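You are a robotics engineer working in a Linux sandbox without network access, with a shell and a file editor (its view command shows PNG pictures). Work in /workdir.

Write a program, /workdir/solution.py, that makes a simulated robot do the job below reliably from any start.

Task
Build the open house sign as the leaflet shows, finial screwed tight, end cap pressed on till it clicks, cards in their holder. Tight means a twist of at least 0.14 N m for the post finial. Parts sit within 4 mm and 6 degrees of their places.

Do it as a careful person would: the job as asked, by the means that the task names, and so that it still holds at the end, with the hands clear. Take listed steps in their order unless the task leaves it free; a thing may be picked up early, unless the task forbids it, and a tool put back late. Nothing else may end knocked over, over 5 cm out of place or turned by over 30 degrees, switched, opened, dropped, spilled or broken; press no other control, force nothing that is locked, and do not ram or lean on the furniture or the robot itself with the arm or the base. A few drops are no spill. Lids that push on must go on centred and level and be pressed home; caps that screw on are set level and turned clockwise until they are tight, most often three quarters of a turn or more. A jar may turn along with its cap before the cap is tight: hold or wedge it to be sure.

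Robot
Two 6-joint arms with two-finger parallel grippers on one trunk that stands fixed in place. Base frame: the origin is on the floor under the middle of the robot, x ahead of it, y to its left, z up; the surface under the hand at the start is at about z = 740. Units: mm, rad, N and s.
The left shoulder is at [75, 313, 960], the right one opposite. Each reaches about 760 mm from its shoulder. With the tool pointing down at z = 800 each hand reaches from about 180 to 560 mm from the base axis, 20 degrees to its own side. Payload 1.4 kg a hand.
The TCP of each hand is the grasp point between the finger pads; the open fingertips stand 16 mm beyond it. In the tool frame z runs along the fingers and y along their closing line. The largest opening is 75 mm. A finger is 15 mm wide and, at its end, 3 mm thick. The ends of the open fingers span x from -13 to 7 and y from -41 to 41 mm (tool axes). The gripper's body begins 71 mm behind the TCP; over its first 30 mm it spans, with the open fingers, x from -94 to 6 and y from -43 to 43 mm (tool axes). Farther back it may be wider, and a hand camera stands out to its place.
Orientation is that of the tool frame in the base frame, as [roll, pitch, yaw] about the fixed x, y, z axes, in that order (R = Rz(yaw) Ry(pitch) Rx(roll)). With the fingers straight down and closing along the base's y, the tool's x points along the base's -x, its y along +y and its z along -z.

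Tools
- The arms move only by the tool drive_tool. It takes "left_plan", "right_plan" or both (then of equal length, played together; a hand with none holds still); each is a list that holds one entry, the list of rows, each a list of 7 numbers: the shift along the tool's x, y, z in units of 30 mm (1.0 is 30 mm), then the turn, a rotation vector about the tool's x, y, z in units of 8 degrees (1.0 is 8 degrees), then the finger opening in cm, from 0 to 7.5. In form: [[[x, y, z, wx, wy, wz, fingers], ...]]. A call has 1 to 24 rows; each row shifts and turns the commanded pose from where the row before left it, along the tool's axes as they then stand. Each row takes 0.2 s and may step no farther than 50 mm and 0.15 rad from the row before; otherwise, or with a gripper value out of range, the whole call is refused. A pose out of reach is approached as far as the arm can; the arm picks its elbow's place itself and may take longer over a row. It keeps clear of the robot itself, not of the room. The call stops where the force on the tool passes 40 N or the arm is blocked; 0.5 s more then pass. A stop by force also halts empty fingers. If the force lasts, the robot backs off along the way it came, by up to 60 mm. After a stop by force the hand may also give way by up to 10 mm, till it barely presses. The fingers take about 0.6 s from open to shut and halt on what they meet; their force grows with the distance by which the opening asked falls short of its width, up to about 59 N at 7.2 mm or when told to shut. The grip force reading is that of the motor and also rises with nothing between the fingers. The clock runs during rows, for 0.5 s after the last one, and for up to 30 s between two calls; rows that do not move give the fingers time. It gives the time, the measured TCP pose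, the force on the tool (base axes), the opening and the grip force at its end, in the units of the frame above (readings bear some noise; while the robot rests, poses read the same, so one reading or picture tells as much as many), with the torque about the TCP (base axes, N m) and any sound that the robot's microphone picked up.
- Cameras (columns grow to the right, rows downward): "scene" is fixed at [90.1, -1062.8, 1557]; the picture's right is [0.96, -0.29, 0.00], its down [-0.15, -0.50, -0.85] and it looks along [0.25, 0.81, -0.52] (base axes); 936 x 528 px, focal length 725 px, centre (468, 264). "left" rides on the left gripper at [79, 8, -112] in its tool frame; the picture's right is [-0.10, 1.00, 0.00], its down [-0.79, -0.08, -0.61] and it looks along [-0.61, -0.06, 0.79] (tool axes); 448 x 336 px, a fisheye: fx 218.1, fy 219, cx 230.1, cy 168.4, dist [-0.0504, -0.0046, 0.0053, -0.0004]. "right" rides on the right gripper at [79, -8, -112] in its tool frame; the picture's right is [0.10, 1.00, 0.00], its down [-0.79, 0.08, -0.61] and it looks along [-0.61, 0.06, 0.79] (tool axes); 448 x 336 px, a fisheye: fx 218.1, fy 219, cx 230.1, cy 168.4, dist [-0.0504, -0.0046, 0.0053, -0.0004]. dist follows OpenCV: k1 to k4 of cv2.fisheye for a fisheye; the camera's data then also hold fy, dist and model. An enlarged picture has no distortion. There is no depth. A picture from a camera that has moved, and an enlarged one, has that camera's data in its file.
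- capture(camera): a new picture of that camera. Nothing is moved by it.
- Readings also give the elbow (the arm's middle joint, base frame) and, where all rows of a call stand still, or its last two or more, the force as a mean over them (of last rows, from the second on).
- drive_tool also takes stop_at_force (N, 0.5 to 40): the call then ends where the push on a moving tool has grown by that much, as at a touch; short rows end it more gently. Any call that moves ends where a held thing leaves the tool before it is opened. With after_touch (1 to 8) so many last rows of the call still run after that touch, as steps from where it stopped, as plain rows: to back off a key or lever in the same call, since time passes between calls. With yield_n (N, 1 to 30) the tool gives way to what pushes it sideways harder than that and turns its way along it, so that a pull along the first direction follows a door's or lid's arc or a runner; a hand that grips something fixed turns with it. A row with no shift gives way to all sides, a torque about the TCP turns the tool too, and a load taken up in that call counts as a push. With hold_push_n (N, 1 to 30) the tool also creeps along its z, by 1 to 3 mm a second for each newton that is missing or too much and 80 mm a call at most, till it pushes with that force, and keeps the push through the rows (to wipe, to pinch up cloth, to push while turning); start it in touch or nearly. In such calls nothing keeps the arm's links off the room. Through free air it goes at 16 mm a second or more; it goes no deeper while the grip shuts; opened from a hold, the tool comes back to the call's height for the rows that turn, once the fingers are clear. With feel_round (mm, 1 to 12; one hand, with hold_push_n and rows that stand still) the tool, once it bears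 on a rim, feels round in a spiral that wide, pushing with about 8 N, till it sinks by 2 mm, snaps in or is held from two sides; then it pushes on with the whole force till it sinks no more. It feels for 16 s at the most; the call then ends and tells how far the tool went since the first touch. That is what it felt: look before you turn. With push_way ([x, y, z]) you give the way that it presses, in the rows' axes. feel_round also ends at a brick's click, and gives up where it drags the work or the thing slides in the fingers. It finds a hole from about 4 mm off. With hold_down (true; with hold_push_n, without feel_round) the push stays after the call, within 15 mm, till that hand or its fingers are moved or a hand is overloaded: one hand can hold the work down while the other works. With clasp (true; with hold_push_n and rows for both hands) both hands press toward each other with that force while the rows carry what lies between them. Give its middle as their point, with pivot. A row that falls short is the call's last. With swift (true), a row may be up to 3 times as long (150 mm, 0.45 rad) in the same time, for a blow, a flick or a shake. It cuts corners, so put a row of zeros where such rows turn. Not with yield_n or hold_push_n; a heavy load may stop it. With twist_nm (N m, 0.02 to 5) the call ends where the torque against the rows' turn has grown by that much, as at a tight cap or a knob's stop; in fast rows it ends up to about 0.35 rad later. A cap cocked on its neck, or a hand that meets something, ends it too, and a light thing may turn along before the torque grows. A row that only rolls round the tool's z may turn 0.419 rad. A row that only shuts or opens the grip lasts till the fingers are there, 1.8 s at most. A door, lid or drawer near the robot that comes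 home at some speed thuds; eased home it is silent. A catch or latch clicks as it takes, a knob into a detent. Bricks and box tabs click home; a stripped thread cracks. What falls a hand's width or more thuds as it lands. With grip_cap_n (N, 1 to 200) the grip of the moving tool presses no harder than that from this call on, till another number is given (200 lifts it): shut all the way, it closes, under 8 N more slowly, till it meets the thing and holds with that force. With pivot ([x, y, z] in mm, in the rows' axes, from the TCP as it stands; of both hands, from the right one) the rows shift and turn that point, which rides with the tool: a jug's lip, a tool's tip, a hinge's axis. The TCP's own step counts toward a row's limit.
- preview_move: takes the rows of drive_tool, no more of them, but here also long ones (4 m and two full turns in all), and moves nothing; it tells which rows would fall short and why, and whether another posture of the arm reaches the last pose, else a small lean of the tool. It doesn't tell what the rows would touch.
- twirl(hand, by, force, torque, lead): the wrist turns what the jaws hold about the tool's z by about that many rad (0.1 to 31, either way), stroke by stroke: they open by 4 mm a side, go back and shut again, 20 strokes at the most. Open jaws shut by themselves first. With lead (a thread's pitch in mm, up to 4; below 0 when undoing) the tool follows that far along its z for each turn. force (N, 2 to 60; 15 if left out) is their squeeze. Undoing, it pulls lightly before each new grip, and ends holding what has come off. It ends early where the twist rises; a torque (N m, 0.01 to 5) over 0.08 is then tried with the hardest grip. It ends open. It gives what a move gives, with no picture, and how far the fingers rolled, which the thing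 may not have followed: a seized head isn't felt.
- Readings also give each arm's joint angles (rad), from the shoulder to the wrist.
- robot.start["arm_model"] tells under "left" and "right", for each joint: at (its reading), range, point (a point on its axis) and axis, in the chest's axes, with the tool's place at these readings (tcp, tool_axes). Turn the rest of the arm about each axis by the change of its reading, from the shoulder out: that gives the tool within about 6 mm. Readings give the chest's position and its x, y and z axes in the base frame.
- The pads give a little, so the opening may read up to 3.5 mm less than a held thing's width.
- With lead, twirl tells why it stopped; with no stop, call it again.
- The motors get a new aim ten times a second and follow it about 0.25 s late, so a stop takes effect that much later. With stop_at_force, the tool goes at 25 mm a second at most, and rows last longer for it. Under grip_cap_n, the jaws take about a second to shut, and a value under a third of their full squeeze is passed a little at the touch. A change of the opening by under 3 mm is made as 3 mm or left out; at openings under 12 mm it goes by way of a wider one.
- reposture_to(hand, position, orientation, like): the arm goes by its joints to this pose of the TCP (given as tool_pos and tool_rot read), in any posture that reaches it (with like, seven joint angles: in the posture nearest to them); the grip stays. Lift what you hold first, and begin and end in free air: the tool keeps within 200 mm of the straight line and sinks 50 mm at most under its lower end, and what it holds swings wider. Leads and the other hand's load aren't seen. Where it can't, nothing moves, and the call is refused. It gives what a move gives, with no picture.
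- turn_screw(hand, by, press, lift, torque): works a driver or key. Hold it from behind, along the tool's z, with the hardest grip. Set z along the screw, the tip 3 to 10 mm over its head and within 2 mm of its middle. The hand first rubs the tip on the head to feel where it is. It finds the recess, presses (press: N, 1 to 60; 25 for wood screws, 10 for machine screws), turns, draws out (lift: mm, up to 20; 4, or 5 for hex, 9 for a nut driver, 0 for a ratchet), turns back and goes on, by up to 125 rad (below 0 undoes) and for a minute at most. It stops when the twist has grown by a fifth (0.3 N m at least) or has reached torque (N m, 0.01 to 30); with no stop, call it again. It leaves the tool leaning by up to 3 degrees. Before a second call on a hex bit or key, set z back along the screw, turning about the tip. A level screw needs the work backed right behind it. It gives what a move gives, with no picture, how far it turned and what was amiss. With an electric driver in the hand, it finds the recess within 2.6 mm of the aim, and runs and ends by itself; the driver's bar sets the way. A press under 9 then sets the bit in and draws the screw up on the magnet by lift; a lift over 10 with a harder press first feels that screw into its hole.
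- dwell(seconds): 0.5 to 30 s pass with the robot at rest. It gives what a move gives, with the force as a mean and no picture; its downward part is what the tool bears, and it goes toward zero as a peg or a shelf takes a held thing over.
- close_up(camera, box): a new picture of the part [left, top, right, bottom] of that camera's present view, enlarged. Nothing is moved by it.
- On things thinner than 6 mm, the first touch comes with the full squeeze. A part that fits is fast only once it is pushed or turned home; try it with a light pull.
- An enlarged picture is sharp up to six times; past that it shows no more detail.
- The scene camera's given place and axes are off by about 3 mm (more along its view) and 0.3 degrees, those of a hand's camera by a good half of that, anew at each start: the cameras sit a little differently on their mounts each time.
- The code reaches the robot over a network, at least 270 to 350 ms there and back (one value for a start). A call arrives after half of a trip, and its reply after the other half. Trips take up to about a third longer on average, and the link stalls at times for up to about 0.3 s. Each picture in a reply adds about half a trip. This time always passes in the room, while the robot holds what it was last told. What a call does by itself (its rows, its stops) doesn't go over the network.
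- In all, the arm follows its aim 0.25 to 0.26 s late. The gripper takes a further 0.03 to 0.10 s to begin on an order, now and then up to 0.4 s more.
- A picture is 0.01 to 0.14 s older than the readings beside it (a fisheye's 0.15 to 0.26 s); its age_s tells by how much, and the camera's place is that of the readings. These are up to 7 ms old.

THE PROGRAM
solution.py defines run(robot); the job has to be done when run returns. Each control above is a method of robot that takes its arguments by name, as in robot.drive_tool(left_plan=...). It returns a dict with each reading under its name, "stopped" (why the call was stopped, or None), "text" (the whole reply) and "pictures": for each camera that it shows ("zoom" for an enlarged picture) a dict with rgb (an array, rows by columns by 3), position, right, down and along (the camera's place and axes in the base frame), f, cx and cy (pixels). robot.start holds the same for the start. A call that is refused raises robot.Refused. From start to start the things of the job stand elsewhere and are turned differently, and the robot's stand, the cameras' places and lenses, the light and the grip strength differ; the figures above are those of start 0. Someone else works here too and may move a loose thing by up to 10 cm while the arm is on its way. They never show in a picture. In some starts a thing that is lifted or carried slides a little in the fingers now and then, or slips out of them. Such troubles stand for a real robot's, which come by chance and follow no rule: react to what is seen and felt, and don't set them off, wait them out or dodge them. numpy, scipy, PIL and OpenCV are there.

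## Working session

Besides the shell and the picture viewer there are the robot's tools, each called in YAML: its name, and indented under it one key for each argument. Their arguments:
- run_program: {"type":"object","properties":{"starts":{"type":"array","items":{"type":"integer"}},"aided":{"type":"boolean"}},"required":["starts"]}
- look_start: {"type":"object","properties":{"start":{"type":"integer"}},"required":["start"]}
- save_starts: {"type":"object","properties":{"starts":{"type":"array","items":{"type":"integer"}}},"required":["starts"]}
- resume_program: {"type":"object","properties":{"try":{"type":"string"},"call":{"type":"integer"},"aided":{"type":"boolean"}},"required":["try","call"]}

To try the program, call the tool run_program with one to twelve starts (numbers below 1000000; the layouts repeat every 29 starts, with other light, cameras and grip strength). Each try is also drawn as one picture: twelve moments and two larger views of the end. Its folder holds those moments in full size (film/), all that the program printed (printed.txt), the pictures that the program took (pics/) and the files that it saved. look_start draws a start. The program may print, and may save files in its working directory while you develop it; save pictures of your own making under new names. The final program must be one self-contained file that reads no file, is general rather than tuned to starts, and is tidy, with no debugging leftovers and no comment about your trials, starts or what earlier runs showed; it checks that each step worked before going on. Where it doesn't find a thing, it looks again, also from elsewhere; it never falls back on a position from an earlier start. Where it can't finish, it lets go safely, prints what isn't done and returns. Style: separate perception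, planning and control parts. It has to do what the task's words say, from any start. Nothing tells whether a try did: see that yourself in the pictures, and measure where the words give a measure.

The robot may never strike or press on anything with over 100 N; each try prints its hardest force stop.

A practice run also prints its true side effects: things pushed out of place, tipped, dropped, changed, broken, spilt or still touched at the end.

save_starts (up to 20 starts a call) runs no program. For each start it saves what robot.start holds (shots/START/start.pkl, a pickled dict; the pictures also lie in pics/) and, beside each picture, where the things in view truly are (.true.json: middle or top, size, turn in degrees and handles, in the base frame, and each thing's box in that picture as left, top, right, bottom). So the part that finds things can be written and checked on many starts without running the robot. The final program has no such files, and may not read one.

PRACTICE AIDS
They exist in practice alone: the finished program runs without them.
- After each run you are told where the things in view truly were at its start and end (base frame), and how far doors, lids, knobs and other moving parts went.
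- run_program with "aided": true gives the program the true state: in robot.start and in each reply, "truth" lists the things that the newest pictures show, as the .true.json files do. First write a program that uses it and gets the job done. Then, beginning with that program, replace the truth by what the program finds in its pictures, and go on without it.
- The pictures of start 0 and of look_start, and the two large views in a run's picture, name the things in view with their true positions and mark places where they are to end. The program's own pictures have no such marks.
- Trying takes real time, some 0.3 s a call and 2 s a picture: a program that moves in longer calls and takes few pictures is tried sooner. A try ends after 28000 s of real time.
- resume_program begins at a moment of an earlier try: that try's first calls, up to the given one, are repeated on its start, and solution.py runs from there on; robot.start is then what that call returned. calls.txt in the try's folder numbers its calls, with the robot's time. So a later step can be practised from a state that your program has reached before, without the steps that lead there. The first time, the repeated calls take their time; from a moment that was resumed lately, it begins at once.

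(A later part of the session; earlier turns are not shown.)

```bash
cd /workdir && sed -n 1,470p src/70_job.py
```

```text
# ======================================================================================
# The job
# ======================================================================================

SOUGHT = ("base", "rack", "leaflet", "panel", "rider", "holder", "arm", "post", "cards", "finial", "cap", "peg")
MISHAPS = (Trouble, ArithmeticError, LookupError, ValueError)  # what a step may raise when things aren't as believed
ATTEMPTS, MOVES = 8, 8  # for one step, and for one attempt
SHIFTING = ("arm", "panel", "rider")  # the parts that a shake of the sign may move in their seats
NEIGHBOURS = (("post", "peg", "finial"), ("holder", "cards"), ("arm", "panel", "cap", "rider"))  # those seen at one look
THREAD, PITCH, MOST_TURNS = 6.0, 1.0, 16  # the finial's thread: its length, its pitch, and the turns allowed for it
MOST_BEND = 0.37  # rad: a joint that trails its aim by much more counts as blocked
DRAG = 5.0  # N: somewhat less than it takes to slide the base
STROKE_PACE = 0.5  # in a faster swing the wrist trails so far that the open fingers jog the post
LEAN = 2.2  # N: well under what tips the sign when it acts on the finial
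TWIST = 0.2  # N m: well over the 0.14 asked for, and well under what turns the base


class Worker:
    """Fetches parts and brings them to their seats."""

    def __init__(self, robot):
        self.belief = RobotBelief(robot.start)
        self.eyes, self.hands = Eyes(robot, self.belief), Hands(robot, self.belief)
        self.reseats, self.tight, self.upset, self.last_goal = dict.fromkeys(STEPS, 0), False, False, None
        self.base_home = None  # where the base belongs, while it is slid aside
        self.trail = {side: [] for side in SIDES}  # joint angles by which a hand gets back into free air

    # ---- how far the sign has got

    @property
    def built(self):
        return [name for name in ("base", *STEPS) if self.belief.hangs_on(name, "base")]

    def off_seat(self, name):
        """How far a part is short of its seat, how far beside its way in, and how far turned."""
        part = PARTS[name]
        at = inv(self.belief[part.host]) @ self.belief[name]
        shift = apply(at, part.shape.middle) - apply(part.seat, part.shape.middle)
        turn = swing(at[:3, 2], part.seat[:3, 2]) if part.round else rotvec((inv(part.seat) @ at @ part.turns)[:, :3, :3])
        return -shift @ part.way, norm(np.cross(shift, part.way)), np.min(norm(turn))

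    def is_engaged(self, name):
        """Whether a part stands free and well on its way in."""
        if not {name, PARTS[name].host} <= {*self.belief.local} or self.belief.parent[name] in SIDES:
            return False
        short, aside, turn = self.off_seat(name)
        return abs(short) < min(0.7 * PARTS[name].travel, 45) and aside < 8 and turn < 12 * DEG

    def sits(self, name):
        """Whether a part is in its seat; at first it has to be well within the 4 mm allowed."""
        if not self.is_engaged(name):
            return False
        if name in ("cap", "finial"):
            return name == "finial" or self.hands.clicked
        if name == "arm" and self.sits("peg"):  # which locks it
            return True
        short, aside, _ = self.off_seat(name)
        if name != "panel":  # all others have a stop
            short = max(short, 0)
        if name in ("arm", "peg"):  # their holes leave no room beside the way
            aside = 0
        return np.hypot(short, 0.7 * aside) < min(2.5 + 0.3 * self.reseats[name], 3.4)

    def is_done(self, name):
        return name in self.built and self.sits(name) and (name != "finial" or self.tight)

    # ---- getting about

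    def obstacles(self, side):
        load = self.belief.load(side)
        return surroundings(self.belief.poses(), load and load[0]) + self.belief.bodies(OTHER[side])

    def go_if_free(self, side, goal):
        """Takes an arm to a posture, slowly where the way is narrow. False, with nothing moved, if no free way is found."""
        belief, space = self.belief, Space(self.obstacles(side))
        arm, gap, load = belief.arms[side], max(belief.gap[side], self.hands.opening[side]), belief.load(side)
        if Space(belief.bodies(OTHER[side])).of_arm(arm, goal[None], gap, load)[0] < 0:
            return False
        if path := find_path(arm, space, gap, load, belief.q[side], goal):
            legs = zip([belief.q[side], *path], path)
            trail = self.trail[side] = np.vstack([belief.q[side], *(joint_line(*leg, 40)[1:] for leg in legs)])
            room = ndimage.minimum_filter1d(space.of_arm(arm, trail, gap, load), 2, origin=-1)
            self.hands.go(side, trail[1:], np.clip(room / AMPLE, 0.3, 0.8 if load else 1.0))
            self.trail[side] = path[-1:]
        return bool(path)

    def park(self, side):
        return np.abs(self.belief.q[side] - PARKED[side]).max() < 0.1 or self.go_if_free(side, PARKED[side])

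    def retreat(self, side):
        trail, self.trail[side] = self.trail[side], []
        if len(trail):
            for q in trail[norm(trail - self.belief.q[side]).argmin()::-1][:3]:
                self.hands.reach(side, self.belief.arms[side].tool(q), step=6)

    def travel(self, side, goal):
        """Takes an arm to a posture; empty hands that bar the way are parked first."""
        self.last_goal = side, goal
        for idle in ((), (OTHER[side],), (side, OTHER[side])):
            for each in idle:
                if not self.belief.load(each):
                    self.park(each)
            if self.go_if_free(side, goal):
                return
        raise Trouble(f"the {side} arm finds no free way")

    def make_room(self, side, tools):
        """Parks the other arm if it is near poses that this hand is to take."""
        q = self.belief.arms[side].solve(np.array(tools))[0]
        if Space(self.belief.bodies(OTHER[side])).of_arm(self.belief.arms[side], q, WIDEST).min() < AMPLE:
            self.travel(OTHER[side], PARKED[OTHER[side]])

    # ---- looking

    def allow_play(self, kept=0.6):
        for name in self.built[1:]:
            self.belief.fade(name, kept, PLAY[name])
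        if "post" in self.built:  # it can only rock in its socket, and is home by the time that it carries the arm
            seat, rock = PARTS["post"].seat, np.array([1, 1, 1.5 if "arm" in self.built else 44, 2 * DEG, 2 * DEG, 2 * DEG])
            self.belief.local["post"] = seat @ screw(np.clip(unscrew(inv(seat) @ self.belief.local["post"]), -rock, rock))

    def check_sign(self, views, strict=True):
        """Corrects the belief by what views show of the sign. True if they show it."""
        self.allow_play(0.95)
        base = self.belief["base"]
        sighting = self.eyes.best_fit(views, self.built, [on_table(base, mm, mm / 3) for mm in (0.2, 5, 15)])
        sighting = self.eyes.recalibrated(sighting, views, self.built)
        if sighting.merit > Eyes.SEEN:
            self.belief.adopt(sighting.belief)
        elif strict and sighting.expected > 120 and sighting.found < 0.25:
            raise Trouble("the sign isn't where it was")
        return sighting.merit > Eyes.SEEN

    def survey(self, wanted, rounds=1):
        """Looks the table over from one pair of lookouts after another, till the wanted parts are found."""
        unsure, missed = [name for name in SOUGHT if self.belief.parent.get(name) is None], {*wanted} & {*self.belief.slots}
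        for k in range(6):
            waiting = [(side, LOOKOUTS[side][order[k % 3]]) for side, order in zip(SIDES, ((0, 1, 2), (1, 0, 2)))
                       if not self.belief.load(side)]
            for side, lookout in waiting * 2:
                self.hands.opening[side] = WIDEST
                if np.abs(self.belief.q[side] - lookout).max() > 0.1 and not self.go_if_free(side, lookout):
                    self.park(side)
            views = [self.eyes.overview(camera) for camera in ("scene", *SIDES)]
            known = "base" in self.belief.local
            if "base" in unsure and (known and self.check_sign(views, strict=False)
                                     or self.eyes.find("base", views if known or k > 1 else views[:1], surely=k < 3)):
                unsure.remove("base")
            if "base" not in unsure:
                for view in views[1:]:
                    self.check_sign([view], strict=False)
                if "bench" not in self.belief.local:
                    self.belief.put("bench", self.belief["base"], spread(0, 0))
                for name in set(self.belief.poses()) - {*unsure, *self.built, "bench", "leaflet"}:
                    self.eyes.follow(views, [name], [spread(0, 0)])
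                unsure = [name for name in unsure if not self.eyes.find(name, views, name in wanted, surely=name in missed and k < 2)]
            trace("UNSURE", k, unsure)
            if k >= rounds - 1 and not {"base", *wanted} & {*unsure}:
                break
        return unsure

    def check_lying(self, name, camera):
        """Corrects the pose of a loose part; if it is hidden from all cameras, it is taken to have stayed."""
        shape, at = PARTS[name].shape, self.belief[name]
        views = [self.eyes.whole(camera)] + self.eyes.close(camera, apply(at, shape.middle), min(shape.radius, 60) + 15)
        self.check_sign(views)
        doubts = [on_table(at, mm, degrees, tilt, shape.middle) for mm, degrees, tilt in ((0.5, 0.5, 0), (6, 8, 1), (13, 15, 1))]
        if (seen := self.eyes.follow(views, [name], doubts)) is None:
            seen = self.eyes.follow(self.eyes.close_ups(name, at), [name], doubts)
        if seen is False and not self.eyes.shows_faintly(views, name, doubts[0]):
            raise Trouble(f"the {name} isn't where it should lie")
        self.check_marks(name, views)

    def check_marks(self, name, views):
        if self.eyes.is_misread(name, views):
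            raise Trouble(f"the {name} is another way round than it seemed")

    def has_lost(self, name, side):
        return self.belief.gap[side] < min(width for _, _, width, _ in PARTS[name].pinches) - 3.6

    def check_held(self, name, side, views, may_slide=False):
        """Corrects the pose of a part in a hand, and makes sure that it is still about as it was taken."""
        if self.has_lost(name, side):
            raise Trouble(f"the {name} has slipped out of the hand")
        held, names = self.belief.local[name], [name, *self.built]
        sighting = self.eyes.near_pinch(name, held, views, [(0.5, 1), (3, 5), (8, 15)])
        if sighting.merit < Eyes.SEEN and sighting.found < Eyes.RECOGNISED and sighting.expected > 40:
            slid = self.eyes.search_hand(name, views)
            trace("SEARCHED", name, sighting.merit, slid.merit, unscrew(slid.belief.local[name] @ inv(held)) / (1, 1, 1, DEG, DEG, DEG))
            if slid.merit > max(sighting.merit + 0.1, Eyes.SEEN) and slid.found * slid.expected > sighting.found * sighting.expected:
                sighting = slid
        if seen := sighting.merit > (0.25 if is_same_place(name, sighting.belief.local[name], held, 6, 10) else 0.3):
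            self.belief.adopt(sighting.belief)
        if 0 < sighting.merit < Eyes.RECOGNISED:
            together = fit(self.belief, views, names)
            if (better := self.eyes.recalibrated(together, views, names)) is not together:
                self.belief.adopt(better.belief)
            elif not seen and sighting.expected > 80:
                raise Trouble(f"the {name} isn't seen in the hand as it was taken")
        if not may_slide and not is_same_place(name, self.belief.local[name], held, 15, 20):
            raise Trouble(f"the {name} has slid in the hand")
        self.check_marks(name, views)

    def look_at_held(self, name, side, may_slide=True):
        shape = PARTS[name].shape
        middle = apply(self.belief[name], shape.middle)
        views = [self.eyes.whole(side), *self.eyes.close(side, self.belief[side][:3, 3], shape.radius + 20)]
        for camera in ("scene", OTHER[side]):
            if self.eyes.in_sight(camera, apply(self.belief[name], part_skin(name)), name) > 0.3:
                views += self.eyes.close(camera, middle, shape.radius + 20)
        self.check_sign(views)
        self.check_held(name, side, views, may_slide)

    # ---- taking

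    def close_on(self, name, side, grasp):
        width = grasp.widths[0]
        gap = self.hands.grip(side, 0, 200 if name != "cards" else 25 if width < 20 else 10)
        trace("gap", gap, width)
        if not width - 4 < gap < width + 2.5:
            raise Trouble(f"the fingers shut to {gap:.0f} mm on the {name}")
        held = self.belief.relative(name, side)[0]
        pinch = apply(held, grasp.tools[0][:3, 3])
        held = shifted(turned(held, swing(held[:3, :3] @ grasp.tools[0][:3, 1], Y), pinch), -pinch[1] * Y)
        back = adjoint(inv(held))
        self.belief.put(name, held, back @ spread(1.5, (1.5, 2, 1.5)) @ back.T, side)

    def come_up(self, name, move, look):
        """Brings the open fingers round a part; look checks where the part is."""
        side = move.side
        self.belief.reframe(name, move.part)
        on_part = inv(self.belief[name]) @ move.part @ move.grasp.tools[0]

        def tool_at(depth):
            return self.belief[name] @ on_part @ pose(depth * Z)

        roomy = Space(self.obstacles(side)).of_hand(tool_at(-APPROACH)[None], 50)[0] > 8
        self.hands.opening[side] = max(move.gap, 50 * roomy)
        self.travel(side, self.hands.joints_for(side, tool_at(-APPROACH)))
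        look()
        self.hands.opening[side] = move.gap
        if Space(surroundings(self.belief.poses(), name)).of_hand(tool_at(0)[None], move.gap)[0] < -4:
            raise Trouble(f"the {name} has moved to where the hand has no room")
        glide = Glide(self.hands, side, side, tool_at)
        glide.home_in(10 - APPROACH, 2.5, tries=2)
        glide.steer_to(-16)
        glide.steer_to(-6)
        look()
        glide.home_in(0, 1.0, tries=3)

    def take(self, name, move):
        side, tool = move.side, move.part @ move.grasp.tools[0]
        self.make_room(side, [tool, tool @ pose(-APPROACH * Z)])
        self.come_up(name, move, functools.partial(self.check_lying, name, side))
        self.close_on(name, side, move.grasp)
        lifts = LIFT * np.outer((1, 2, 3), Z)
        free = Space(self.obstacles(side)).clearance(shifted(self.belief[name], lifts), part_skin(name)) > 0
        self.hands.reach(side, shifted(self.belief[side], lifts[free.argmax()]), step=6)
        self.trail[side] = []
        self.look_at_held(name, side)
        trace("held", unscrew(self.belief.local[name] @ move.grasp.tools[0]) / (1, 1, 1, DEG, DEG, DEG))

    def come_up_to_sign(self, move):
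        def look():
            self.check_sign([self.eyes.whole(move.side), *self.eyes.close(move.side, self.belief[move.side][:3, 3], 80)])

        if not np.isfinite(move.cost):
            raise Trouble(f"the {move.held} can't be held")
        self.come_up(move.held, move, look)

    def hold_sign(self, move):
        self.come_up_to_sign(move)
        self.hands.grip(move.side, 0)

    def let_go(self, side, back=APPROACH):
        self.hands.grip(side, max(self.belief.gap[side] + OPEN_TO_LEAVE + 2, 16))
        self.hands.reach(side, self.belief[side] @ pose(-back * Z), step=8)
        self.trail[side] = []

    def hand_over(self, name, side, move):
        def look():
            middle, radius = apply(self.belief[name], PARTS[name].shape.middle), PARTS[name].shape.radius + 10
            self.check_held(name, side, [view for camera in SIDES for view in self.eyes.close(camera, middle, radius)]
                            + [self.eyes.whole(move.side)])

        tool = move.part @ inv(self.belief.local[name])
        self.make_room(side, [tool])
        self.travel(side, self.hands.joints_for(side, tool))
        self.come_up(name, replace(move, part=self.belief[name]), look)
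        self.close_on(name, move.side, move.grasp)
        self.let_go(side)
        self.look_at_held(name, move.side)

    def set_down(self, name, side, move):
        def tool_at(depth):
            return shifted(move.part, -depth * Z) @ inv(self.belief.local[name])

        self.make_room(side, [tool_at(-LIFT), tool_at(0)])
        self.travel(side, self.hands.joints_for(side, tool_at(-LIFT)))
        self.look_at_held(name, side, may_slide=False)
        glide = Glide(self.hands, side, side, tool_at)
        for depth in (-16, -9, -4):
            glide.steer_to(depth)
        glide.press_to(1, 1.5)
        glide.relax()
        lying = shifted(move.part, (self.belief[name] - move.part)[:3, 3] * (1, 1, 0))
        self.belief.put(name, lying, on_table(lying, 2, 3, 0.5))
        self.let_go(side)
        self.check_lying(name, side)

    def lay_down(self, side):
        name = self.belief.load(side)[0]
        move = self.routes(name).any_set_down(side, self.grasp_in(side))
        if not np.isfinite(move.cost):
            raise Trouble(f"the {name} can't be laid down")
        self.set_down(name, side, move)

    def shove(self, name, move):
        side, way = move.side, unit(move.step)
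        start = shifted(move.tool, -RUN_UP * way)
        self.make_room(side, [start])
        self.travel(side, self.hands.joints_for(side, shifted(start, APPROACH * Z)))
        on_part = inv(self.belief[name]) @ start
        self.check_lying(name, side)
        self.hands.grip(side, 0)
        Glide(self.hands, side, side, lambda depth: shifted(self.belief[name] @ on_part, -depth * Z)).home_in(0, 2, tries=2)
        self.hands.reach(side, shifted(self.belief[name] @ on_part, RUN_UP * way + move.step), step=4)
        self.hands.reach(side, shifted(self.belief[side], APPROACH * Z - RUN_UP * way))
        self.belief.put(name, move.part, on_table(move.part, 6, 12, 0.5))
        self.survey([name])

    def slide_base(self, goal):
        """Slides the base to a goal; each pull adds what is seen to be left undone by the arm's bending."""
        belief, hands = self.belief, self.hands
        move = plan_slide(belief.arms, belief.poses(), goal, self.built)
        if not np.isfinite(move.cost) or in_way_of_base(belief.poses(), goal, self.built):
            raise Trouble("the base can't be slid")
        side = move.side
        self.park(OTHER[side])
        self.hold_sign(move)
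        asked, hold = belief["base"], belief.relative(side, "base")[0]
        step = difference(goal @ hold, asked @ hold)[:3]
        for count in range(-int(norm(step) / 40), 10):
            rest, before, hand = difference(goal, belief["base"]), asked, belief[side]
            asked = nudged(asked, 0.8 * rest / max(norm(rest[:3]) / 40, 1))
            track = np.array([between(before, asked, k / 8) for k in range(1, 9)])
            lead = hands.droop[side] + hands.bends(side, hand[:3, 3]) @ unit(step) * DRAG
            hands.drive({side: hands.joints_for(side, track @ hold) + lead}, pace=0.12)
            belief.local["base"] = nudged(belief["base"], difference(belief[side] @ inv(hold), hand @ inv(hold)) * (1, 1, 0, 0, 0, 0.7))
            belief.loosen("base", on_table(belief["base"], 4, 3))
            self.allow_play()
            self.check_sign(self.eyes.close("scene", belief["base"][:3, 3], 150))
            trace("slide", difference(goal, belief["base"])[[0, 1, 5]] / (1, 1, DEG), difference(goal, belief[side] @ inv(hold)) / (1, 1, 1, DEG, DEG, DEG), hands.reply[f"{side}_contact_force"], hands.reply[f"{side}_torque"], belief.gap[side], off_truth("base", belief["base"]))
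            if alike(goal, belief["base"], 4 + count / 2, 1 + count / 4):
                break
        hands.relax(side)
        crept = (inv(hold) @ belief.relative(side, "base")[0])[2, 3]
        self.let_go(side, APPROACH + np.clip(crept + 5, 0, 30))
        belief.loosen("base", on_table(belief["base"], 2, 1))
        self.survey([])
        if not alike(goal, belief["base"], 15, 6):
            raise Trouble("the base hasn't gone where it should")

    def sidestep(self, name, move):
        for each in sorted(in_way_of_base(self.belief.poses(), move.part, self.built)):
            self.stage(each, move.part, may_sidestep=False)
        if self.base_home is None:
            self.base_home = self.belief["base"]
        self.slide_base(move.part)

    def slide_back(self, name):
        """Slides the base home. One that has stuck in a good place on the way is left there, lest it be tipped."""
        belief = self.belief
        near = alike(self.base_home, belief[name], 30, 7) and alike(belief["bench"], belief[name], 43, 24)
        if not (near and is_handy(belief.arms, belief.poses())):
            self.slide_base(self.base_home)
        self.base_home = None
        self.review()

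    # ---- placing

    def watch(self, side, spots, tools, way):
        """Brings the other hand's camera to see spots from across this hand's line of sight."""
        belief, other, arm = self.belief, OTHER[side], self.belief.arms[side]
        if belief.load(other):
            return
        sweep = [body for q in arm.solve(np.array(tools))[0] for body in arm.bodies(q, belief.gap[side] + OPEN_TO_LEAVE)]
        own = unit(belief[f"{side} camera"][:3, 3] - spots.mean(0))
        blind = unit(own - way * (own @ way))
        options = viewpoints(belief, other, spots, self.obstacles(other), self.obstacles(other) + sweep,
                             lambda ways: -1.5 * (ways @ blind) ** 2 - (ways @ own) ** 2 + 2 * np.minimum(ways[:, 2], 0.55))
        self.hands.opening[other] = WIDEST
        any(self.go_if_free(other, q) for q in options[:4])

    def views_of(self, spot, side, radius=60):
        views = [view for camera in (side, OTHER[side]) for view in (self.eyes.whole(camera), *self.eyes.close(camera, spot, radius))]
        if self.eyes.in_sight("scene", spot + 25 * circle(8)) > 0.4:
            views += self.eyes.close("scene", spot, radius + 20)
        return views

    def look_at_joint(self, name, glide, pressing=False):
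        self.belief.loosen(glide.side, pressing * spread(1.5, 0.6))
        views = self.views_of(glide.point, glide.side)
        self.check_sign(views)
        self.check_held(name, glide.side, views)
        trace("seen", glide.depth, glide.miss(glide.depth), difference(self.belief[name], glide.pose_at(0) @ glide.askew)[3:] / DEG)

    def look_under_load(self, name, glide):
        """How deep a part is seen to be, and how far beside its way, while the arm bends under a push."""
        unbent = self.belief.local[glide.side]
        self.allow_play()
        self.look_at_joint(name, glide, pressing=True)
        self.allow_play()
        seen = glide.depth, glide.aside
        self.belief.local[glide.side] = unbent
        self.belief.loosen(glide.side, spread(0.5, 0.15))
        return seen

    def free_corners(self, name, glide):
        """The corners of a part's nose with which there is room to lead."""
        if PARTS[name].corner is None:
            return []
        belief, side, options = self.belief, glide.side, glide.corners()
        tools = np.array([glide.leaning(corner) for corner in options]) @ inv(belief.local[name])
        costs = sweep_costs(belief.arms[side], Space(self.obstacles(side)), belief.gap[side],
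                            [(glide.pose_at(depth) @ tools, 0) for depth in (-STANDOFF, 3)], slack=2.0)
        return list(itertools.compress(options, np.isfinite(costs)))

    def enter(self, name, glide, mouth):
        """Gets a part's nose into the mouth that lies at the given depth, and gives the hold that it had just before."""
        part, leads = PARTS[name], [] if mouth else self.free_corners(name, glide)
        enough, leads = mouth + part.bite, [*leads[:2], None, *leads[2:]]
        for attempt, corner in zip(range(8), itertools.cycle(leads)):
            if not mouth:
                glide.line_up(-STANDOFF, pose() if corner is None else glide.leaning(corner))
            glide.steer_to(mouth - 11)
            glide.steer_to(mouth - 8)
            self.look_at_joint(name, glide)
            hold = glide.hold
            glide.steer_to(mouth - 5)
            glide.home_in(mouth - 2.5, 0.6 if corner is None else 1.2)
            if corner is None:
                glide.press_to(mouth + 3, 1)
            else:
                glide.edge_in(corner, min(10, part.travel + 2))
            if glide.depth < enough + 3:
                glide.asked = glide.depth - 2
                glide.press_to(min(glide.depth + 3, part.travel + 1), 2.5 + attempt / 5, 1 + attempt / 8)
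            depth, aside = self.look_under_load(name, glide)
            centred = name == "holder" and aside < 1  # in its shallow seat, this tells more than its depth
            wary = name == "cap" and attempt < 2  # it goes only a little way on before it has to be pressed
            if depth > enough - 1.3 * centred + 1.5 * wary and aside < 4.5:
                trace("ENTERED", name, attempt)
                return hold
            glide.back_to(mouth - STANDOFF)
            if part.host == "holder":  # which is easily pushed from its seat
                self.inspect([part.host], (None, glide.side))
        raise Trouble(f"the {name} doesn't go in")

    def push_home(self, name, glide, goal):
        """Pushes a part as deep as the goal; harder, and with a wiggle, only where it sticks.

        An aim far ahead of a stuck part cocks it, so each new push starts from a little behind it. One
        that stays stuck well down in an upright way is left to its weight.
        """
        efforts, level, reached = [(2.5, 0), (3.5, 1), (4.5, 1.5), (5, 2), (6, 1.5), (6, 2.5), (7.5, 2)], 0, glide.depth
        while level < len(efforts):
            before, reached = reached, glide.press_to(min(reached + 12, goal + 1), *efforts[level])
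            if not glide.asked - 2 < reached < goal - 1:
                reached = self.look_under_load(name, glide)[0]
```

```bash
cd /workdir && sed -n 470,882p src/70_job.py
```

```text
                reached = self.look_under_load(name, glide)[0]
                stuck = reached < before + 3
                if reached > goal - 1.2 - level / 6 or stuck and level and glide.way[2] < -0.9 and reached > 16:
                    return glide.relax()
                glide.asked, level = reached - 5, level + int(stuck)
        raise Trouble(f"the {name} doesn't go home")

    def slide_home(self, name, glide, goal):
        """Slides a part that has no stop to the goal, from either side."""
        if glide.depth < goal - 14:
            self.push_home(name, glide, goal - 9)
        for count in range(7):
            miss = goal - self.look_under_load(name, glide)[0]
            if abs(miss) < 0.7 + 0.1 * count:
                break
            glide.press_to(glide.asked + 0.8 * miss, 0, count // 4)
        glide.relax()

    def on_way_in(self, name, depth):
        part = PARTS[name]
        return self.belief[part.host] @ shifted(part.seat, (depth - part.travel) * part.way + part.lift * Z)

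    def place(self, name, side, move):
        part, belief = PARTS[name], self.belief
        belief.reframe(name, belief[name] @ inv(move.part) @ belief[part.host] @ part.seat)
        way, goal = belief[part.host][:3, :3] @ part.way, part.travel - part.spare
        tools = [self.on_way_in(name, depth) @ inv(belief.local[name]) for depth in (-STANDOFF, goal / 2, goal)]
        tools.append(tools[-1] @ pose(-APPROACH * Z))
        self.make_room(side, tools)
        self.travel(side, self.hands.joints_for(side, tools[0]))
        mouth = apply(belief[part.host] @ part.seat, part.noses[0]) - way * (part.travel + 4)
        self.watch(side, mouth + 12 * circle(5) @ rot(swing(Z, way)).T, tools, way)
        checkpoint(self, name + " lined up")
        glide = Glide(self.hands, side, name, functools.partial(self.on_way_in, name), part.noses[0])
        self.look_at_joint(name, glide)
        if not np.isfinite(self.routes(name).places(side, self.grasp_in(side), slack=3.5)[0].cost):
            raise Trouble(f"the {name} has turned too far in the hand")
        for glide.nose in np.array(part.noses, float):
            mouth = norm(glide.nose - part.noses[0])
            for station in (mouth / 2.5, mouth - STANDOFF) if mouth else ():
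                self.push_home(name, glide, station)
            hold = self.enter(name, glide, mouth)
        self.seat(name, glide, hold, 0.73 * goal)

    def seat(self, name, glide, hold, safe_depth=-np.inf):
        """Brings a part that has entered home in a given hold, lets go of it and looks whether it stays.

        If it sticks, it is kept in the hand unless it is past the safe depth or has clicked on.
        """
        def leave():
            trace("released at", *np.divide(self.off_seat(name), (1, 1, DEG)))
            snapped = name == "cap" and self.hands.clicked
            short = 0 if part.spare or snapped else part.travel - glide.depth
            self.belief.put(name, shifted(part.seat, -short * part.way), PLAY[name] if snapped else spread(2, 1), part.host)

        part, bring = PARTS[name], {"panel": self.slide_home, "cap": self.press_on, "finial": self.set_on}
        glide.entry = hold
        try:
            bring.get(name, self.push_home)(name, glide, part.travel - part.spare)
        except Trouble:
            if self.hands.clicked if name == "cap" else glide.depth > safe_depth:
                leave()
            raise
        leave()
        self.let_go(glide.side)
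        self.check_marks(name, self.inspect([name], (None, glide.side, OTHER[glide.side])))

    def is_seen_on_sign(self, name, views):
        part = PARTS[name]
        slide = np.abs(part.way @ part.seat[:3, :3]) * part.travel / 12
        return self.eyes.follow(views, [name], [PLAY[name], spread(4 + slide, 3)])

    def inspect(self, names, resting_hands=(*SIDES, "left")):
        """Looks for parts on the sign, from one viewpoint after another, and gives the last views.

        What isn't seen there has to be sought, unless it carries other parts.
        """
        self.allow_play()
        for side in resting_hands:
            middles = np.array([apply(self.belief[name], PARTS[name].shape.middle) for name in names])
            if side:
                self.watch(side, (middles[:, None] + 20 * (circle(5) + Z)).reshape(-1, 3), [self.belief[side]], Z)
            views = self.views_of(middles.mean(0), "left", np.clip(max(PARTS[name].shape.radius for name in names), 60, 110))
            self.check_sign(views)
            for name in names:
                if name != "finial" and self.off_seat(name)[0] > 5:
                    self.eyes.consider(views, name, PARTS[name].seat)
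            DEV.update(sought=names)
            names = [name for name in names if not self.is_seen_on_sign(name, views)]
            trace("SIGN", {name: f"{self.off_seat(name)[0]:.1f}/{self.off_seat(name)[1]:.1f}" for name in DEV["sought"]}, sign_truth())
            if not names:
                break
        for name in names[::-1]:
            if name not in self.belief.parent.values():
                self.belief.hang(name, None)
                raise Trouble(f"the {name} isn't seen on the sign")
        return views

    def review(self, *more):
        """Looks at the parts that may have shifted, and at more; at all of them if something was heard to fall."""
        wanted, self.hands.thudded = STEPS if self.hands.thudded else SHIFTING + more, False
        for group in NEIGHBOURS:
            if names := [name for name in group if name in self.built and name in wanted]:
                self.inspect(names)

    def reseat(self, name):
        """Takes hold again of a part that is off its seat."""
        belief = self.belief
        self.reseats[name] += 1
        move = plan_regrasp(name, {side: arm for side, arm in belief.arms.items() if not belief.load(side)}, belief.poses())
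        trace("MOVE", name, "reseat", move.side, move.cost, *np.divide(self.off_seat(name), (1, 1, DEG)))
        if np.isfinite(move.cost):
            tools = move.part @ move.grasp.tools @ pose(np.outer((0, -APPROACH), Z))
            self.make_room(move.side, tools)
            self.watch(move.side, tools[0, :3, 3] + 30 * circle(5), tools, Z)
        self.come_up_to_sign(move)
        self.close_on(name, move.side, move.grasp)
        belief.reframe(name, belief[PARTS[name].host] @ PARTS[name].seat)
        glide = Glide(self.hands, move.side, name, functools.partial(self.on_way_in, name), PARTS[name].noses[-1])
        self.seat(name, glide, glide.hold)

    def press_on(self, name, glide, goal):
        """Presses a part on till it clicks, while the other hand holds the post and pushes back."""
        belief, hands, side, other = self.belief, self.hands, glide.side, OTHER[glide.side]
        glide.relax()
        self.hold_sign(plan_brace({other: belief.arms[other]}, belief.poses(), glide.point, glide.way))
        hands.grip(side, 0)
        at_ease = dict(hands.aim)
        bends = {side: glide.push(1), other: -hands.bends(other, belief[other][:3, 3]) @ glide.way}
        for force in (8, 16, *range(22, 70, 5)):
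            forces = {hand: np.minimum(np.linspace(force - 4, force, 4), MOST_BEND / np.abs(bends[hand]).max()) for hand in SIDES}
            hands.drive({hand: at_ease[hand] + np.outer(forces[hand], bends[hand]) for hand in SIDES})
            trace("cap", force, glide.depth, glide.miss(glide.depth), [hands.reply[f"{hand}_contact_force"] for hand in SIDES])
            if hands.clicked or max(norm(hands.reply[f"{hand}_contact_force"]) for hand in SIDES) > 34:
                break
        hands.relax(*SIDES)
        self.allow_play()
        self.look_at_joint(name, glide, pressing=True)
        self.let_go(other)
        if not hands.clicked:
            raise Trouble(f"the {name} doesn't click")

    def set_on(self, name, glide, goal):
        """Sets a part down on the start of its thread."""
        self.push_home(name, glide, goal - THREAD)

    def tighten(self, name):
        """Turns a part clockwise, stroke by stroke, till it is down on its host and withstands the twist.

        It breaks off if something falls, or if the strokes shake the panel or the rider out of its place.
        """
        belief, hands, part = self.belief, self.hands, PARTS[name]
        move, stroke = plan_stroke(name, belief.arms, belief.poses())
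        if not stroke:
            raise Trouble(f"no hand can turn the {name}")
        side, angles = move.side, np.linspace(0, stroke, int(stroke / (7 * DEG)) + 2)
        trace("stroke", side, move.cost, stroke / DEG, move.grasp.tools[0][2])
        turns = (inv(belief[part.host] @ part.seat) @ move.part)[:3, :3] @ axis_turns(2, -angles)

        def height():
            return (belief.local[name] - part.seat)[2, 3]

        def tools():
            return belief[part.host] @ part.seat @ pose(height() * Z, turns) @ move.grasp.tools[0]

        def track():
            """The joints for a stroke that keeps the post leaning as it does, so that it won't fall back when let go."""
            lean = belief["base"][:3, 0]
            give = belief.arms[side].compliance(hands.joints_for(side, tools()), belief[name][:3, 3]) @ lean
            return hands.joints_for(side, shifted(tools(), np.geomspace(0.13, 1, len(angles))[:, None] * (lean + LEAN * give)))

        def in_place():
            return {each for each in ("panel", "rider") if each in self.built and abs(self.off_seat(each)[0]) < 3}

        def look():
            self.allow_play()
            belief.loosen(name, spread((0, 0, 0.5), 0))
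            views = self.views_of(belief[name][:3, 3], side) + self.eyes.close_ups("panel", belief["panel"], 1)
            self.check_sign(views)
            for each in sorted(in_place()):
                self.is_seen_on_sign(each, views)
            trace("height", height(), [f"{self.off_seat(each)[0]:.1f}" for each in SHIFTING if each in self.built], sign_truth(), lean_truth(self, None, 0))

        self.park(OTHER[side])
        self.watch(side, belief[name][:3, 3] + 25 * circle(5), [*tools()[::4], *tools()[::4] @ pose(-APPROACH * Z)], Z)
        self.come_up(name, move, look)
        hands.go(side, track(), STROKE_PACE)  # an idle stroke shows how the arm errs along it
        end_lag = hands.aim[side] - belief.q[side]
        look()
        hands.go(side, track()[::-1], STROKE_PACE)
        look()
        withstood, were_in_place, hands.thudded = 0, in_place(), False
        for count in range(1, int(MOST_TURNS * 2 * np.pi / stroke)):
            nearly_down = height() < 1.3 * PITCH
            squeeze, pace, twist = (19, 0.3, TWIST) if nearly_down else (14, STROKE_PACE, 3 * TWIST)
            hands.grip(side, 0, squeeze)
            q = track()
            leads = hands.lead(side, np.diff(q, axis=0))
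            stop = hands.drive({side: q[1:] + leads + np.outer(angles[1:] / stroke, end_lag - leads[-1])}, pace, twist_nm=twist)
            trace("lag", hands.drawn[side].jacobian(q[-1])[:3] @ (end_lag - leads[-1]) @ belief["base"][:3, :3], hands.drawn[side].jacobian(q[-1])[:3] @ (q[-1] - belief.q[side]) @ belief["base"][:3, :3])
            reached = norm(q - belief.q[side]).argmin()
            withstood = withstood + 1 if nearly_down and "torque" in stop and angles[reached] < 35 * DEG else 0
            trace("turn", count, angles[reached] / DEG, withstood, stop[25:60], lean_truth(self, side, count))
            self.tight = withstood == 3
            if self.tight:
                return self.let_go(side)
            hands.grip(side, move.gap)
            hands.go(side, q[reached::-1], STROKE_PACE)
            belief.local[name] = shifted(belief.local[name], -PITCH * angles[reached] / (2 * np.pi) * Z * (not nearly_down))
            if count % 3 == 0:
                look()
                if hands.thudded or not withstood and were_in_place - in_place():
                    return self.let_go(side)
        raise Trouble(f"the {name} doesn't get tight")

    # ---- the course of the job

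    def routes(self, name, slack=0.0):
        return Routes(name, self.belief.arms, self.belief.poses(), slack=slack)

    def grasp_in(self, side):
        return Grasps(inv(self.belief.load(side)[1])[None], np.array([self.belief.gap[side] + 1]), np.zeros(1))

    def plan_move(self, name, routes_with, may_sidestep=True):
        """The next move along routes, if need be with narrower margins, or one that makes a rash take surer."""
        side = self.belief.parent[name]
        for slack in (0.0, 2.0):
            routes = routes_with(slack)
            move = routes.next_move(side, self.grasp_in(side)) if side else routes.first_move()
            if np.isfinite(move.cost):
                break
        if side and np.isinf(move.cost):
            move = routes.any_set_down(side, self.grasp_in(side))
        elif not side and move.risk > RASH:
            move = routes.eased(move, self.built if may_sidestep else ())
        trace("MOVE", name, move.kind, side or move.side, move.cost, move.risk, slack or "", "staging" * isinstance(routes, Staging))
        return move

    def make_move(self, name, move):
        if not np.isfinite(move.cost):
            raise Trouble(f"no way is found to bring the {name} to its place")
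        if side := self.belief.parent[name]:
            {"place": self.place, "hand over": self.hand_over, "set down": self.set_down}[move.kind](name, side, move)
        else:
            {"take": self.take, "shove": self.shove, "sidestep": self.sidestep}[move.kind](name, move)
        checkpoint(self, name + " " + move.kind)

    def free_hands_for(self, name):
        for side in SIDES:
            if self.belief.load(side) and self.belief.parent[name] != side:
                self.lay_down(side)

    def install(self, name):
        """Does one step of the leaflet. The finial takes two calls, as setting it on may shake other parts loose."""
        for moves in range(MOVES):
            if not self.is_engaged(name) and name in self.belief.parent.values():
                raise Trouble(f"the {name} is out of its seat, with other parts on it")
            if self.belief.parent[name] not in SIDES:
                self.belief.hang(name, PARTS[name].host if self.is_engaged(name) else None)
            if self.is_engaged(name) and name not in self.belief.parent.values():
                self.belief.reframe(name, self.belief[PARTS[name].host] @ PARTS[name].seat)
            if self.sits(name):
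                break
            if self.is_engaged(name):
                self.reseat(name)
            else:
                self.free_hands_for(name)
                self.make_move(name, self.plan_move(name, functools.partial(self.routes, name)))
        else:
            raise Trouble(f"the {name} doesn't get to its place")
        trace("PLACED", name, *np.divide(self.off_seat(name), (1, 1, DEG)))
        if name == "finial" and not moves:
            self.tighten(name)
        if name not in ("arm", "panel", "holder"):
            self.review(*{"finial": ("peg", "finial"), "cards": STEPS}.get(name, ()))
        checkpoint(self, name + " installed")

    def stage(self, name, base, may_sidestep=True):
        """Moves a part to a better spot if the sign would shut it in, or the base run into it on its way to a pose."""
        def later(slack):
            poses = self.belief.poses()
            return Routes(name, self.belief.arms, foreseen(poses, base, name), surroundings(poses, name), slack)

        def staging(slack):
            return Staging(later(slack), self.belief.poses())

        for _ in range(MOVES):
            may_stay = not self.belief.parent[name] and name not in in_way_of_base(self.belief.poses(), base, self.built)
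            wait = later(0).first_move() if may_stay else Move("take", np.inf)
            if wait.cost < 18 or wait.risk < RASH and wait.cost < staging(0).first_move().cost + 4:
                return
            self.free_hands_for(name)
            move = self.plan_move(name, staging, may_sidestep)
            if np.isinf(move.cost) or move.kind == "take" and move.cost + 4 > wait.cost and self.base_home is None:
                return
            self.make_move(name, move)
            if move.kind == "set down":
                return

    def come_clear(self):
        """Gets both hands into free air, the empty one first."""
        for side in sorted(SIDES, key=lambda each: bool(self.belief.load(each))):
            load = self.belief.load(side)
            if load and self.has_lost(load[0], side):
                self.belief.forget(load[0])
            elif not load and self.belief.gap[side] > self.hands.opening[side] + 3:
                self.let_go(side)
            self.retreat(side)

    def attempt(self, action, name, *arguments):
        """Does something with a part, after a mishap first looking round. True if nothing has gone wrong."""
        try:
            if self.upset or not {"base", name} <= {*self.belief.local}:
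                self.come_clear()
                if missing := {"base", name} & {*self.survey([name])}:
                    raise Trouble(f"the {missing.pop()} isn't found")
                if (side := self.belief.parent[name]) in SIDES:
                    with contextlib.suppress(*MISHAPS):
                        self.look_at_held(name, side)
            self.upset = False
            action(name, *arguments)
        except MISHAPS as trouble:
            trace("TROUBLE", "CRASH " * (type(trouble) is not Trouble) + str(trouble))
            trace("WHERE", *[f.name for f in traceback.extract_tb(trouble.__traceback__)][1:])
            checkpoint(self, "trouble")
            print(f"At the {name}: {trouble}.")
            self.upset = True
            if self.last_goal:
                self.belief.arms[self.last_goal[0]].shunned.append(self.last_goal[1])
        else:
            for arm in self.belief.arms.values():
                arm.shunned.clear()
        self.last_goal = None
        return not self.upset

    def complete(self, name):
        """Does a step, and puts right what comes undone of the earlier ones meanwhile. True if the step is done."""
        attempts = {**dict.fromkeys(STEPS[:STEPS.index(name)], 3), name: ATTEMPTS}
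        while undone := [each for each, left in attempts.items() if left and not self.is_done(each)]:
            attempts[undone[0]] -= 1
            if not self.attempt(self.install, undone[0]):
                with contextlib.suppress(*MISHAPS):
                    self.come_clear()
                    self.review(undone[0], PARTS[undone[0]].host)
                    holding = self.belief.parent.get(undone[0])
                    if holding in SIDES and PARTS[undone[0]].steady and attempts[undone[0]] % 2:
                        self.lay_down(holding)
        return self.is_done(name)

    def bring_near(self, name, goal):
        for _ in range(2):
            if not alike(goal, self.belief[name], 6, 1.8) and not is_handy(self.belief.arms, self.belief.poses()):
                self.slide_base(goal)

    def restore_base(self):
        for _ in range(3):
            if self.base_home is not None:
                self.attempt(self.slide_back, "base")

    def clear_the_way(self, base):
        for name in STEPS[2:]:
            if PARTS[name].steady and name in self.belief.local:
                any(self.attempt(self.stage, name, base) for _ in range(3))
        self.restore_base()

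    def begin(self):
        """Takes the hands out of the way and finds the parts."""
        with contextlib.suppress(*MISHAPS):
            for side in SIDES:
                self.hands.renew_aim(side)
            for side in SIDES:
                self.park(side)
            self.survey(SOUGHT, 3)
        trace("SURVEYED", [n + off_truth(n, T)[3:] for n, T in self.belief.poses().items()])
        checkpoint(self, "surveyed")

    def build(self):
        """Goes through the leaflet's steps in their order, till one can't be done."""
        if not any(self.attempt(lambda name: None, "base") for _ in range(3)):
            return
        base = plan_base(self.belief.arms, self.belief.poses())
        stays = alike(base, self.belief["base"], 0.1, 0.1)
        trace("BASE", difference(base, self.belief["base"])[[0, 1, 5]] / (1, 1, DEG))
        for name in STEPS:
            if name not in DEV.get("todo", STEPS) or self.is_done(name): continue
            if name in ("post", "arm", "peg"):
                self.clear_the_way(self.belief["base"] if stays else base)
            if name == "peg":
                any(self.attempt(self.bring_near, "base", base) for _ in range(2))
            done = self.complete(name)
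            self.restore_base()
            if not (done and self.complete(name)):
                return

    def stand_down(self):
        """Lays down whatever is still held, and takes the hands away."""
        with contextlib.suppress(*MISHAPS):
            self.come_clear()
        for side in sorted(SIDES, key=lambda each: bool(self.belief.load(each))):
            with contextlib.suppress(*MISHAPS):
                if self.belief.load(side):
                    self.lay_down(side)
            with contextlib.suppress(*MISHAPS):
                self.travel(side, PARKED[side])


def run(robot):
    worker = Worker(robot)
    worker.begin()
    worker.build()
    worker.stand_down()
    undone = [name for name in STEPS if not worker.is_done(name)]
    print(f"Not done: {', '.join(undone)}." if undone else "The sign is built.")
```

```bash
cd /workdir && cat src/60_hands.py
```

```text
# ======================================================================================
# Control: moving the arms
# ======================================================================================

class Trouble(Exception):
    """A step did not go as it should; the text says how."""


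class Hands:
    """Drives the soft arms by joint angles, making up for their friction and droop from the readings."""

    FRICTION = np.array([0.8, 3.2, 1.5, 6.5, 6.5, 7.5]) / 1000  # how far each joint trails its aim

    def __init__(self, robot, belief):
        self.robot, self.belief, self.reply = robot, belief, robot.start
        self.drawn = {side: Kinematics(side, robot.start) for side in SIDES}
        self.aim, self.opening = dict(belief.q), dict.fromkeys(SIDES, WIDEST)
        self.droop = {side: np.zeros(6) for side in SIDES}
        self.clicked = False  # something has been heard to click home, and not to come off since
        self.thudded = False  # something has been heard to fall

    def call(self, control, **arguments):
        try:
            self.reply = control(**arguments)
        except self.robot.Refused as refusal:
            raise Trouble(f"a move was refused: {refusal}") from None
        heard = " ".join(re.findall("heard: .*", self.reply["text"]))
        for sound in re.findall("click|snap|pop", heard):
            self.clicked = sound != "pop"
        self.thudded |= "thud" in heard
        self.belief.read(self.reply)

    def renew_aim(self, side):
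        """Commands the present pose outright, so that the aim from which rows count is known."""
        self.aim[side] = self.within_limits(side, self.belief.q[side] + self.droop[side])
        tool = self.drawn[side].tool(self.aim[side])
        self.call(self.robot.reposture_to, hand=side, position=tool[:3, 3].tolist(),
                  orientation=Rotation.from_matrix(tool[:3, :3]).as_euler("xyz").tolist(),
                  like=list(map(float, self.reply[f"{side}_joint angles"])))

    def within_limits(self, side, q):
        return np.clip(q, self.drawn[side].low + (0.01, 0.01, -0.05, 0.01, 0.01, 0.01), self.drawn[side].high - 0.01)

    def drive(self, aims, pace=1.0, **options):
        """Leads each named hand through its joint aims, in rows of at most pace times the longest allowed.

        A move with a twist stop may end early; the reason is then given back.
        """
        tracks = {side: np.vstack([self.aim[side], self.within_limits(side, np.array(q))]) for side, q in aims.items()}
        knots = np.arange(len(next(iter(tracks.values()))), dtype=float)

        def rows_at(side, times):
            tools = self.drawn[side].tool(np.stack([np.interp(times, knots, q) for q in tracks[side].T], 1))
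            steps = inv(tools[:-1]) @ tools[1:]
            return np.c_[steps[:, :3, 3] / 30, rotvec(steps[:, :3, :3]) / (8 * DEG),
                         np.full(len(steps), self.opening[side] / 10)]

        fine = np.linspace(0, knots[-1], 8 * len(knots) - 7)
        sizes = np.max([np.maximum(norm(rows[:, :3]) / 1.45, norm(rows[:, 3:6]) / 0.95)
                        for rows in (rows_at(side, fine) for side in tracks)], 0)
        counts = np.maximum(np.ceil(8 * sizes.reshape(-1, 8).max(1) / pace), 1)
        times = np.concatenate([[0], *(k + np.arange(1, count + 1) / count for k, count in enumerate(counts))])
        for first in range(0, len(times) - 1, 24):
            plans = {f"{side}_plan": [rows_at(side, times[first:first + 25]).tolist()] for side in tracks}
            self.call(self.robot.drive_tool, **plans, **options)
            if why := self.reply["stopped"]:
                for side in tracks:
                    self.renew_aim(side)
                if "twist_nm" in options and "passed its limit" not in why:
                    return why
                raise Trouble(f"a move was stopped: {why}")
        self.aim.update({side: track[-1] for side, track in tracks.items()})
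        return ""

    def joints_for(self, side, tools):
        q, room = self.belief.arms[side].solve(tools @ inv(self.belief.local[side]))
        if np.min(room) < -0.12:
            raise Trouble(f"the {side} hand can't reach that far")
        return q

    def lead(self, side, step):
        """How far the aim must lie beyond the joints while they make a step."""
        return self.droop[side] + np.clip(step, -self.FRICTION, self.FRICTION)

    def go(self, side, waypoints, pace=1.0, learning=0.4):
        """Goes through joint waypoints in free air, and learns the droop from where it arrives."""
        aims = waypoints + self.lead(side, np.diff([self.belief.q[side], *waypoints], axis=0))
        self.drive({side: [*aims, aims[-1]]}, pace)
        if self.lags(side) and norm(self.reply[f"{side}_contact_force"]) < 12:
            self.renew_aim(side)
            self.drive({side: [aims[-1]] * 2}, 0.3)
        self.check_free(side)
        self.droop[side] = np.clip(self.droop[side] + learning * (waypoints[-1] - self.belief.q[side]), -0.03, 0.03)

    def leeway(self, side):
        """How far a hand may trail its aim in free air; an outstretched arm sags and trails most."""
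        stretch = norm((self.belief[side][:3, 3] - self.drawn[side].origin)[:2])
        return np.interp(stretch, (480, 600), (11, 19))

    def lags(self, side):
        droop = np.clip(self.aim[side] - self.belief.q[side], np.minimum(self.droop[side], 0), np.maximum(self.droop[side], 0))
        lag = difference(*self.drawn[side].tool([self.aim[side] - droop, self.belief.q[side]]))
        lag[2] -= np.clip(lag[2], 0, 6)
        if norm(lag[:3]) > 7 or norm(lag[3:]) > 3 * DEG: trace("LAG", lag / (1, 1, 1, DEG, DEG, DEG), self.belief.q[side], self.reply[f"{side}_contact_force"])
        return norm(lag[:3]) > self.leeway(side) or norm(lag[3:]) > 4 * DEG

    def check_free(self, side):
        """Gives way at once if something has held the hand back."""
        if self.lags(side):
            self.renew_aim(side)
            raise Trouble(f"the {side} hand met something")

    def relax(self, *sides):
        self.drive({side: np.linspace(self.aim[side], self.belief.q[side] + self.droop[side], 4)[1:] for side in sides})

    def reach(self, side, tool, step=12.0):
        """Goes straight to a true tool pose."""
        start = self.belief[side]
        count = int(norm(difference(tool, start) * (1, 1, 1, 150, 150, 150)) / step) + 1
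        self.go(side, self.joints_for(side, np.array([between(start, tool, k / count) for k in range(1, count + 1)])))

    def bends(self, side, point):
        """How far the aims must lie beyond the joints for each newton (along x, y and z) pressed with at a point."""
        return (self.belief.arms[side].jacobian(self.belief.q[side], point)[:3] / Kinematics.STIFFNESS).T

    def grip(self, side, opening, force=200):
        self.opening[side] = float(np.clip(opening, 0, WIDEST))
        self.drive({side: [self.aim[side]] * 3}, grip_cap_n=force)
        return self.belief.gap[side]


class Glide:
    """Leads a hand, or the part in it, along a straight way, on which pose_at gives its pose for each depth.

    While the joints keep turning the same way their lag stays the same, so that one of its points,
    the nose, can be steered finely by small shifts of the aim.
    """

    CATCH = 2.5  # a leading corner is set about this deep into the mouth

    def __init__(self, hands, side, name, pose_at, nose=(0, 0, 0)):
        self.hands, self.belief, self.side, self.name, self.pose_at = hands, hands.belief, side, name, pose_at
        self.nose, self.askew, self.bias, self.steps = np.array(nose, float), pose(), np.zeros(6), 0
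        self.part, self.asked = PARTS.get(name), self.depth
        self.entry = None  # the hand's pose on the part, from before the part was caught in its seat

    @property
    def way(self):
        return (self.pose_at(1) - self.pose_at(0))[:3, 3]

    @property
    def point(self):
        return apply(self.belief[self.name], self.nose)

    def miss(self, depth):
        return self.point - apply(self.pose_at(depth) @ self.askew, self.nose)

    @property
    def depth(self):
        return self.miss(0) @ self.way

    @property
    def aside(self):
        return norm(self.miss(self.depth))

    @property
    def hold(self):
        """The hand's pose on the part. What the seat bends is not followed, for the bending would then grow and grow."""
        hold, along = self.belief.relative(self.side, self.name)[0], self.way @ self.pose_at(0)[:3, :3]
        return hold if self.entry is None else shifted(self.entry, along * (along @ (hold - self.entry)[:3, 3]))

    def joints(self, depth, askew):
        wanted = self.pose_at(depth) @ askew
        wanted = shifted(turned(wanted, self.bias[3:], apply(wanted, self.nose)), self.bias[:3])
        return self.hands.joints_for(self.side, wanted @ self.hold)

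    def aims(self, depths):
        ahead = np.where(np.diff([self.asked, *depths]) < 0, -10, 10)
        here, before = (np.array([self.joints(depth, self.askew) for depth in each]) for each in (depths, depths - ahead))
        self.asked = depths[-1]
        return here + self.hands.lead(self.side, here - before)

    def stations(self, depth, step):
        return np.linspace(self.asked, depth, int(abs(depth - self.asked) / step) + 3)[1:]

    def steer_to(self, depth):
        """Goes on through free air, and learns from where the nose arrives."""
        self.hands.drive({self.side: self.aims(self.stations(depth, 8))})
        self.hands.check_free(self.side)
        turn = difference(self.belief[self.name], self.pose_at(depth) @ self.askew)[3:]
        trace("steer", depth, self.miss(depth), turn / DEG)
        self.steps += 1
        self.bias -= max(0.7 - 0.1 * self.steps, 0.4) * np.r_[self.miss(depth), turn * (norm(turn) > 0.8 * DEG)]
        if norm(self.bias[:3]) > 1.35 * self.hands.leeway(self.side):
            self.relax()
            raise Trouble(f"something holds the {self.side} hand off its way")

    def home_in(self, depth, within, tries=4):
        for _ in range(tries):
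            self.steer_to(depth)
            if self.aside < within:
                break

    def sideways(self, out, mm, newtons, twist=0.0):
        """A change of the aims that makes a nose slide over a face, by a distance and against a drag, and turn on it."""
        jacobian = self.belief.arms[self.side].jacobian(self.belief.q[self.side], self.point)
        give, sink = self.compliance @ out, self.compliance @ self.way
        shift = mm * out + newtons * (give - sink * (give @ self.way) / (sink @ self.way))
        damping = np.diag([300, 300, 300, 0, 0, 0])  # keeps a nearly straight elbow from flapping
        return jacobian.T @ np.linalg.solve(jacobian @ jacobian.T + damping, np.r_[shift, twist * self.way])

    def push(self, newtons):
        return self.hands.bends(self.side, self.point) @ self.way * newtons

    @property
    def compliance(self):
        return self.belief.arms[self.side].compliance(self.belief.q[self.side], self.point)

    def press_to(self, depth, force=0.0, wiggle=0.0):
        """Goes on in touch and ends pushing with a force; a wiggle circles and twists about the way meanwhile."""
        aims = self.aims(np.r_[np.linspace(self.asked, depth, 15)[1:] if wiggle else self.stations(depth, 3), depth])
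        count, out = len(aims), unit(np.cross(self.way, (1, 2, 3)))
        aims += np.minimum(np.arange(1, count + 1) / 3, 1)[:, None] * self.push(force)
        twist = 0 if self.part is None or self.part.round else 0.5 / norm(self.part.corner)
        for k in range(1, count - 1) if wiggle else ():
            size = wiggle * min(k / (count - 6), 1)
            aims[k] += self.sideways(rot(self.way * k * 1.2) @ out, size, 0.3 * size, twist * np.sin(0.75 * (count - 1 - k)))
        self.hands.drive({self.side: aims})
        trace("press", depth, force, wiggle, "->", self.depth, self.miss(self.depth), difference(self.belief[self.name], self.pose_at(depth))[3:] / DEG, self.hands.reply[f"{self.side}_contact_force"])
        return self.depth

    def corners(self):
        """The corners of the nose, first those in which a shove also bears it down."""
        bearing, reach = np.linalg.solve(self.compliance, self.way) @ self.pose_at(0)[:3, :3], np.array(self.part.corner)
        return sorted(np.unique(corners(-reach, reach), axis=0), key=lambda corner: -self.inset(corner) @ bearing)

    def inset(self, corner):
        return np.sign(-corner if self.part.hollow else corner) * self.part.inset

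    def leaning(self, corner):
        """The part's own motion by which a corner of its nose leads and points into the mouth."""
        slopes = np.clip(self.CATCH / np.maximum(2 * np.abs(corner) - self.part.inset, 1), 3.5 * DEG, 14 * DEG)
        tilt = np.cross(np.sign(corner) * slopes, self.way @ self.pose_at(0)[:3, :3])
        return shifted(turned(pose(), tilt, self.nose + corner), -self.inset(corner))

    def line_up(self, depth, askew):
        self.asked, self.askew = depth, askew
        self.hands.go(self.side, [self.joints(depth, askew)], pace=0.3, learning=0)

    def edge_in(self, corner, depth):
        """Sets the leading corner in, slides it into the mouth's corner, rights the part there and goes on to a depth."""
        home, push = shifted(self.askew, self.inset(corner)), self.push(1)
        half = turned(pose(), rotvec(home[:3, :3]) / 2, self.nose + corner)
        shove = self.sideways(self.pose_at(0)[:3, :3] @ np.sign(self.inset(corner)), 2.3, 0.6)
        stages = ((1.5, self.askew, 0, 0, 3), (2.5, self.askew, 0, 0.7, 2), (2.5, home, 1, 0.9, 7), (5, half, 1, 1.5, 4),
                  (6, pose(), 0.5, 1.5, 4), (depth, pose(), 0, 2, 3))
        aims, last = [self.hands.aim[self.side]], self.joints(self.asked, self.askew)
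        for self.asked, self.askew, aside, ahead, rows in stages:
            q = self.joints(self.asked, self.askew) + aside * shove
            aims += list(np.linspace(aims[-1], q + self.hands.lead(self.side, 3 * (q - last)) + ahead * push, rows + 1)[1:])
            last = q
        self.hands.drive({self.side: aims[1:]})
        trace("edge", corner, "->", self.depth, self.miss(self.depth))

    def back_to(self, depth):
        self.relax()
        self.hands.drive({self.side: self.aims(self.stations(depth, 4))})

    def relax(self):
        self.asked = self.depth
        self.hands.relax(self.side)
```

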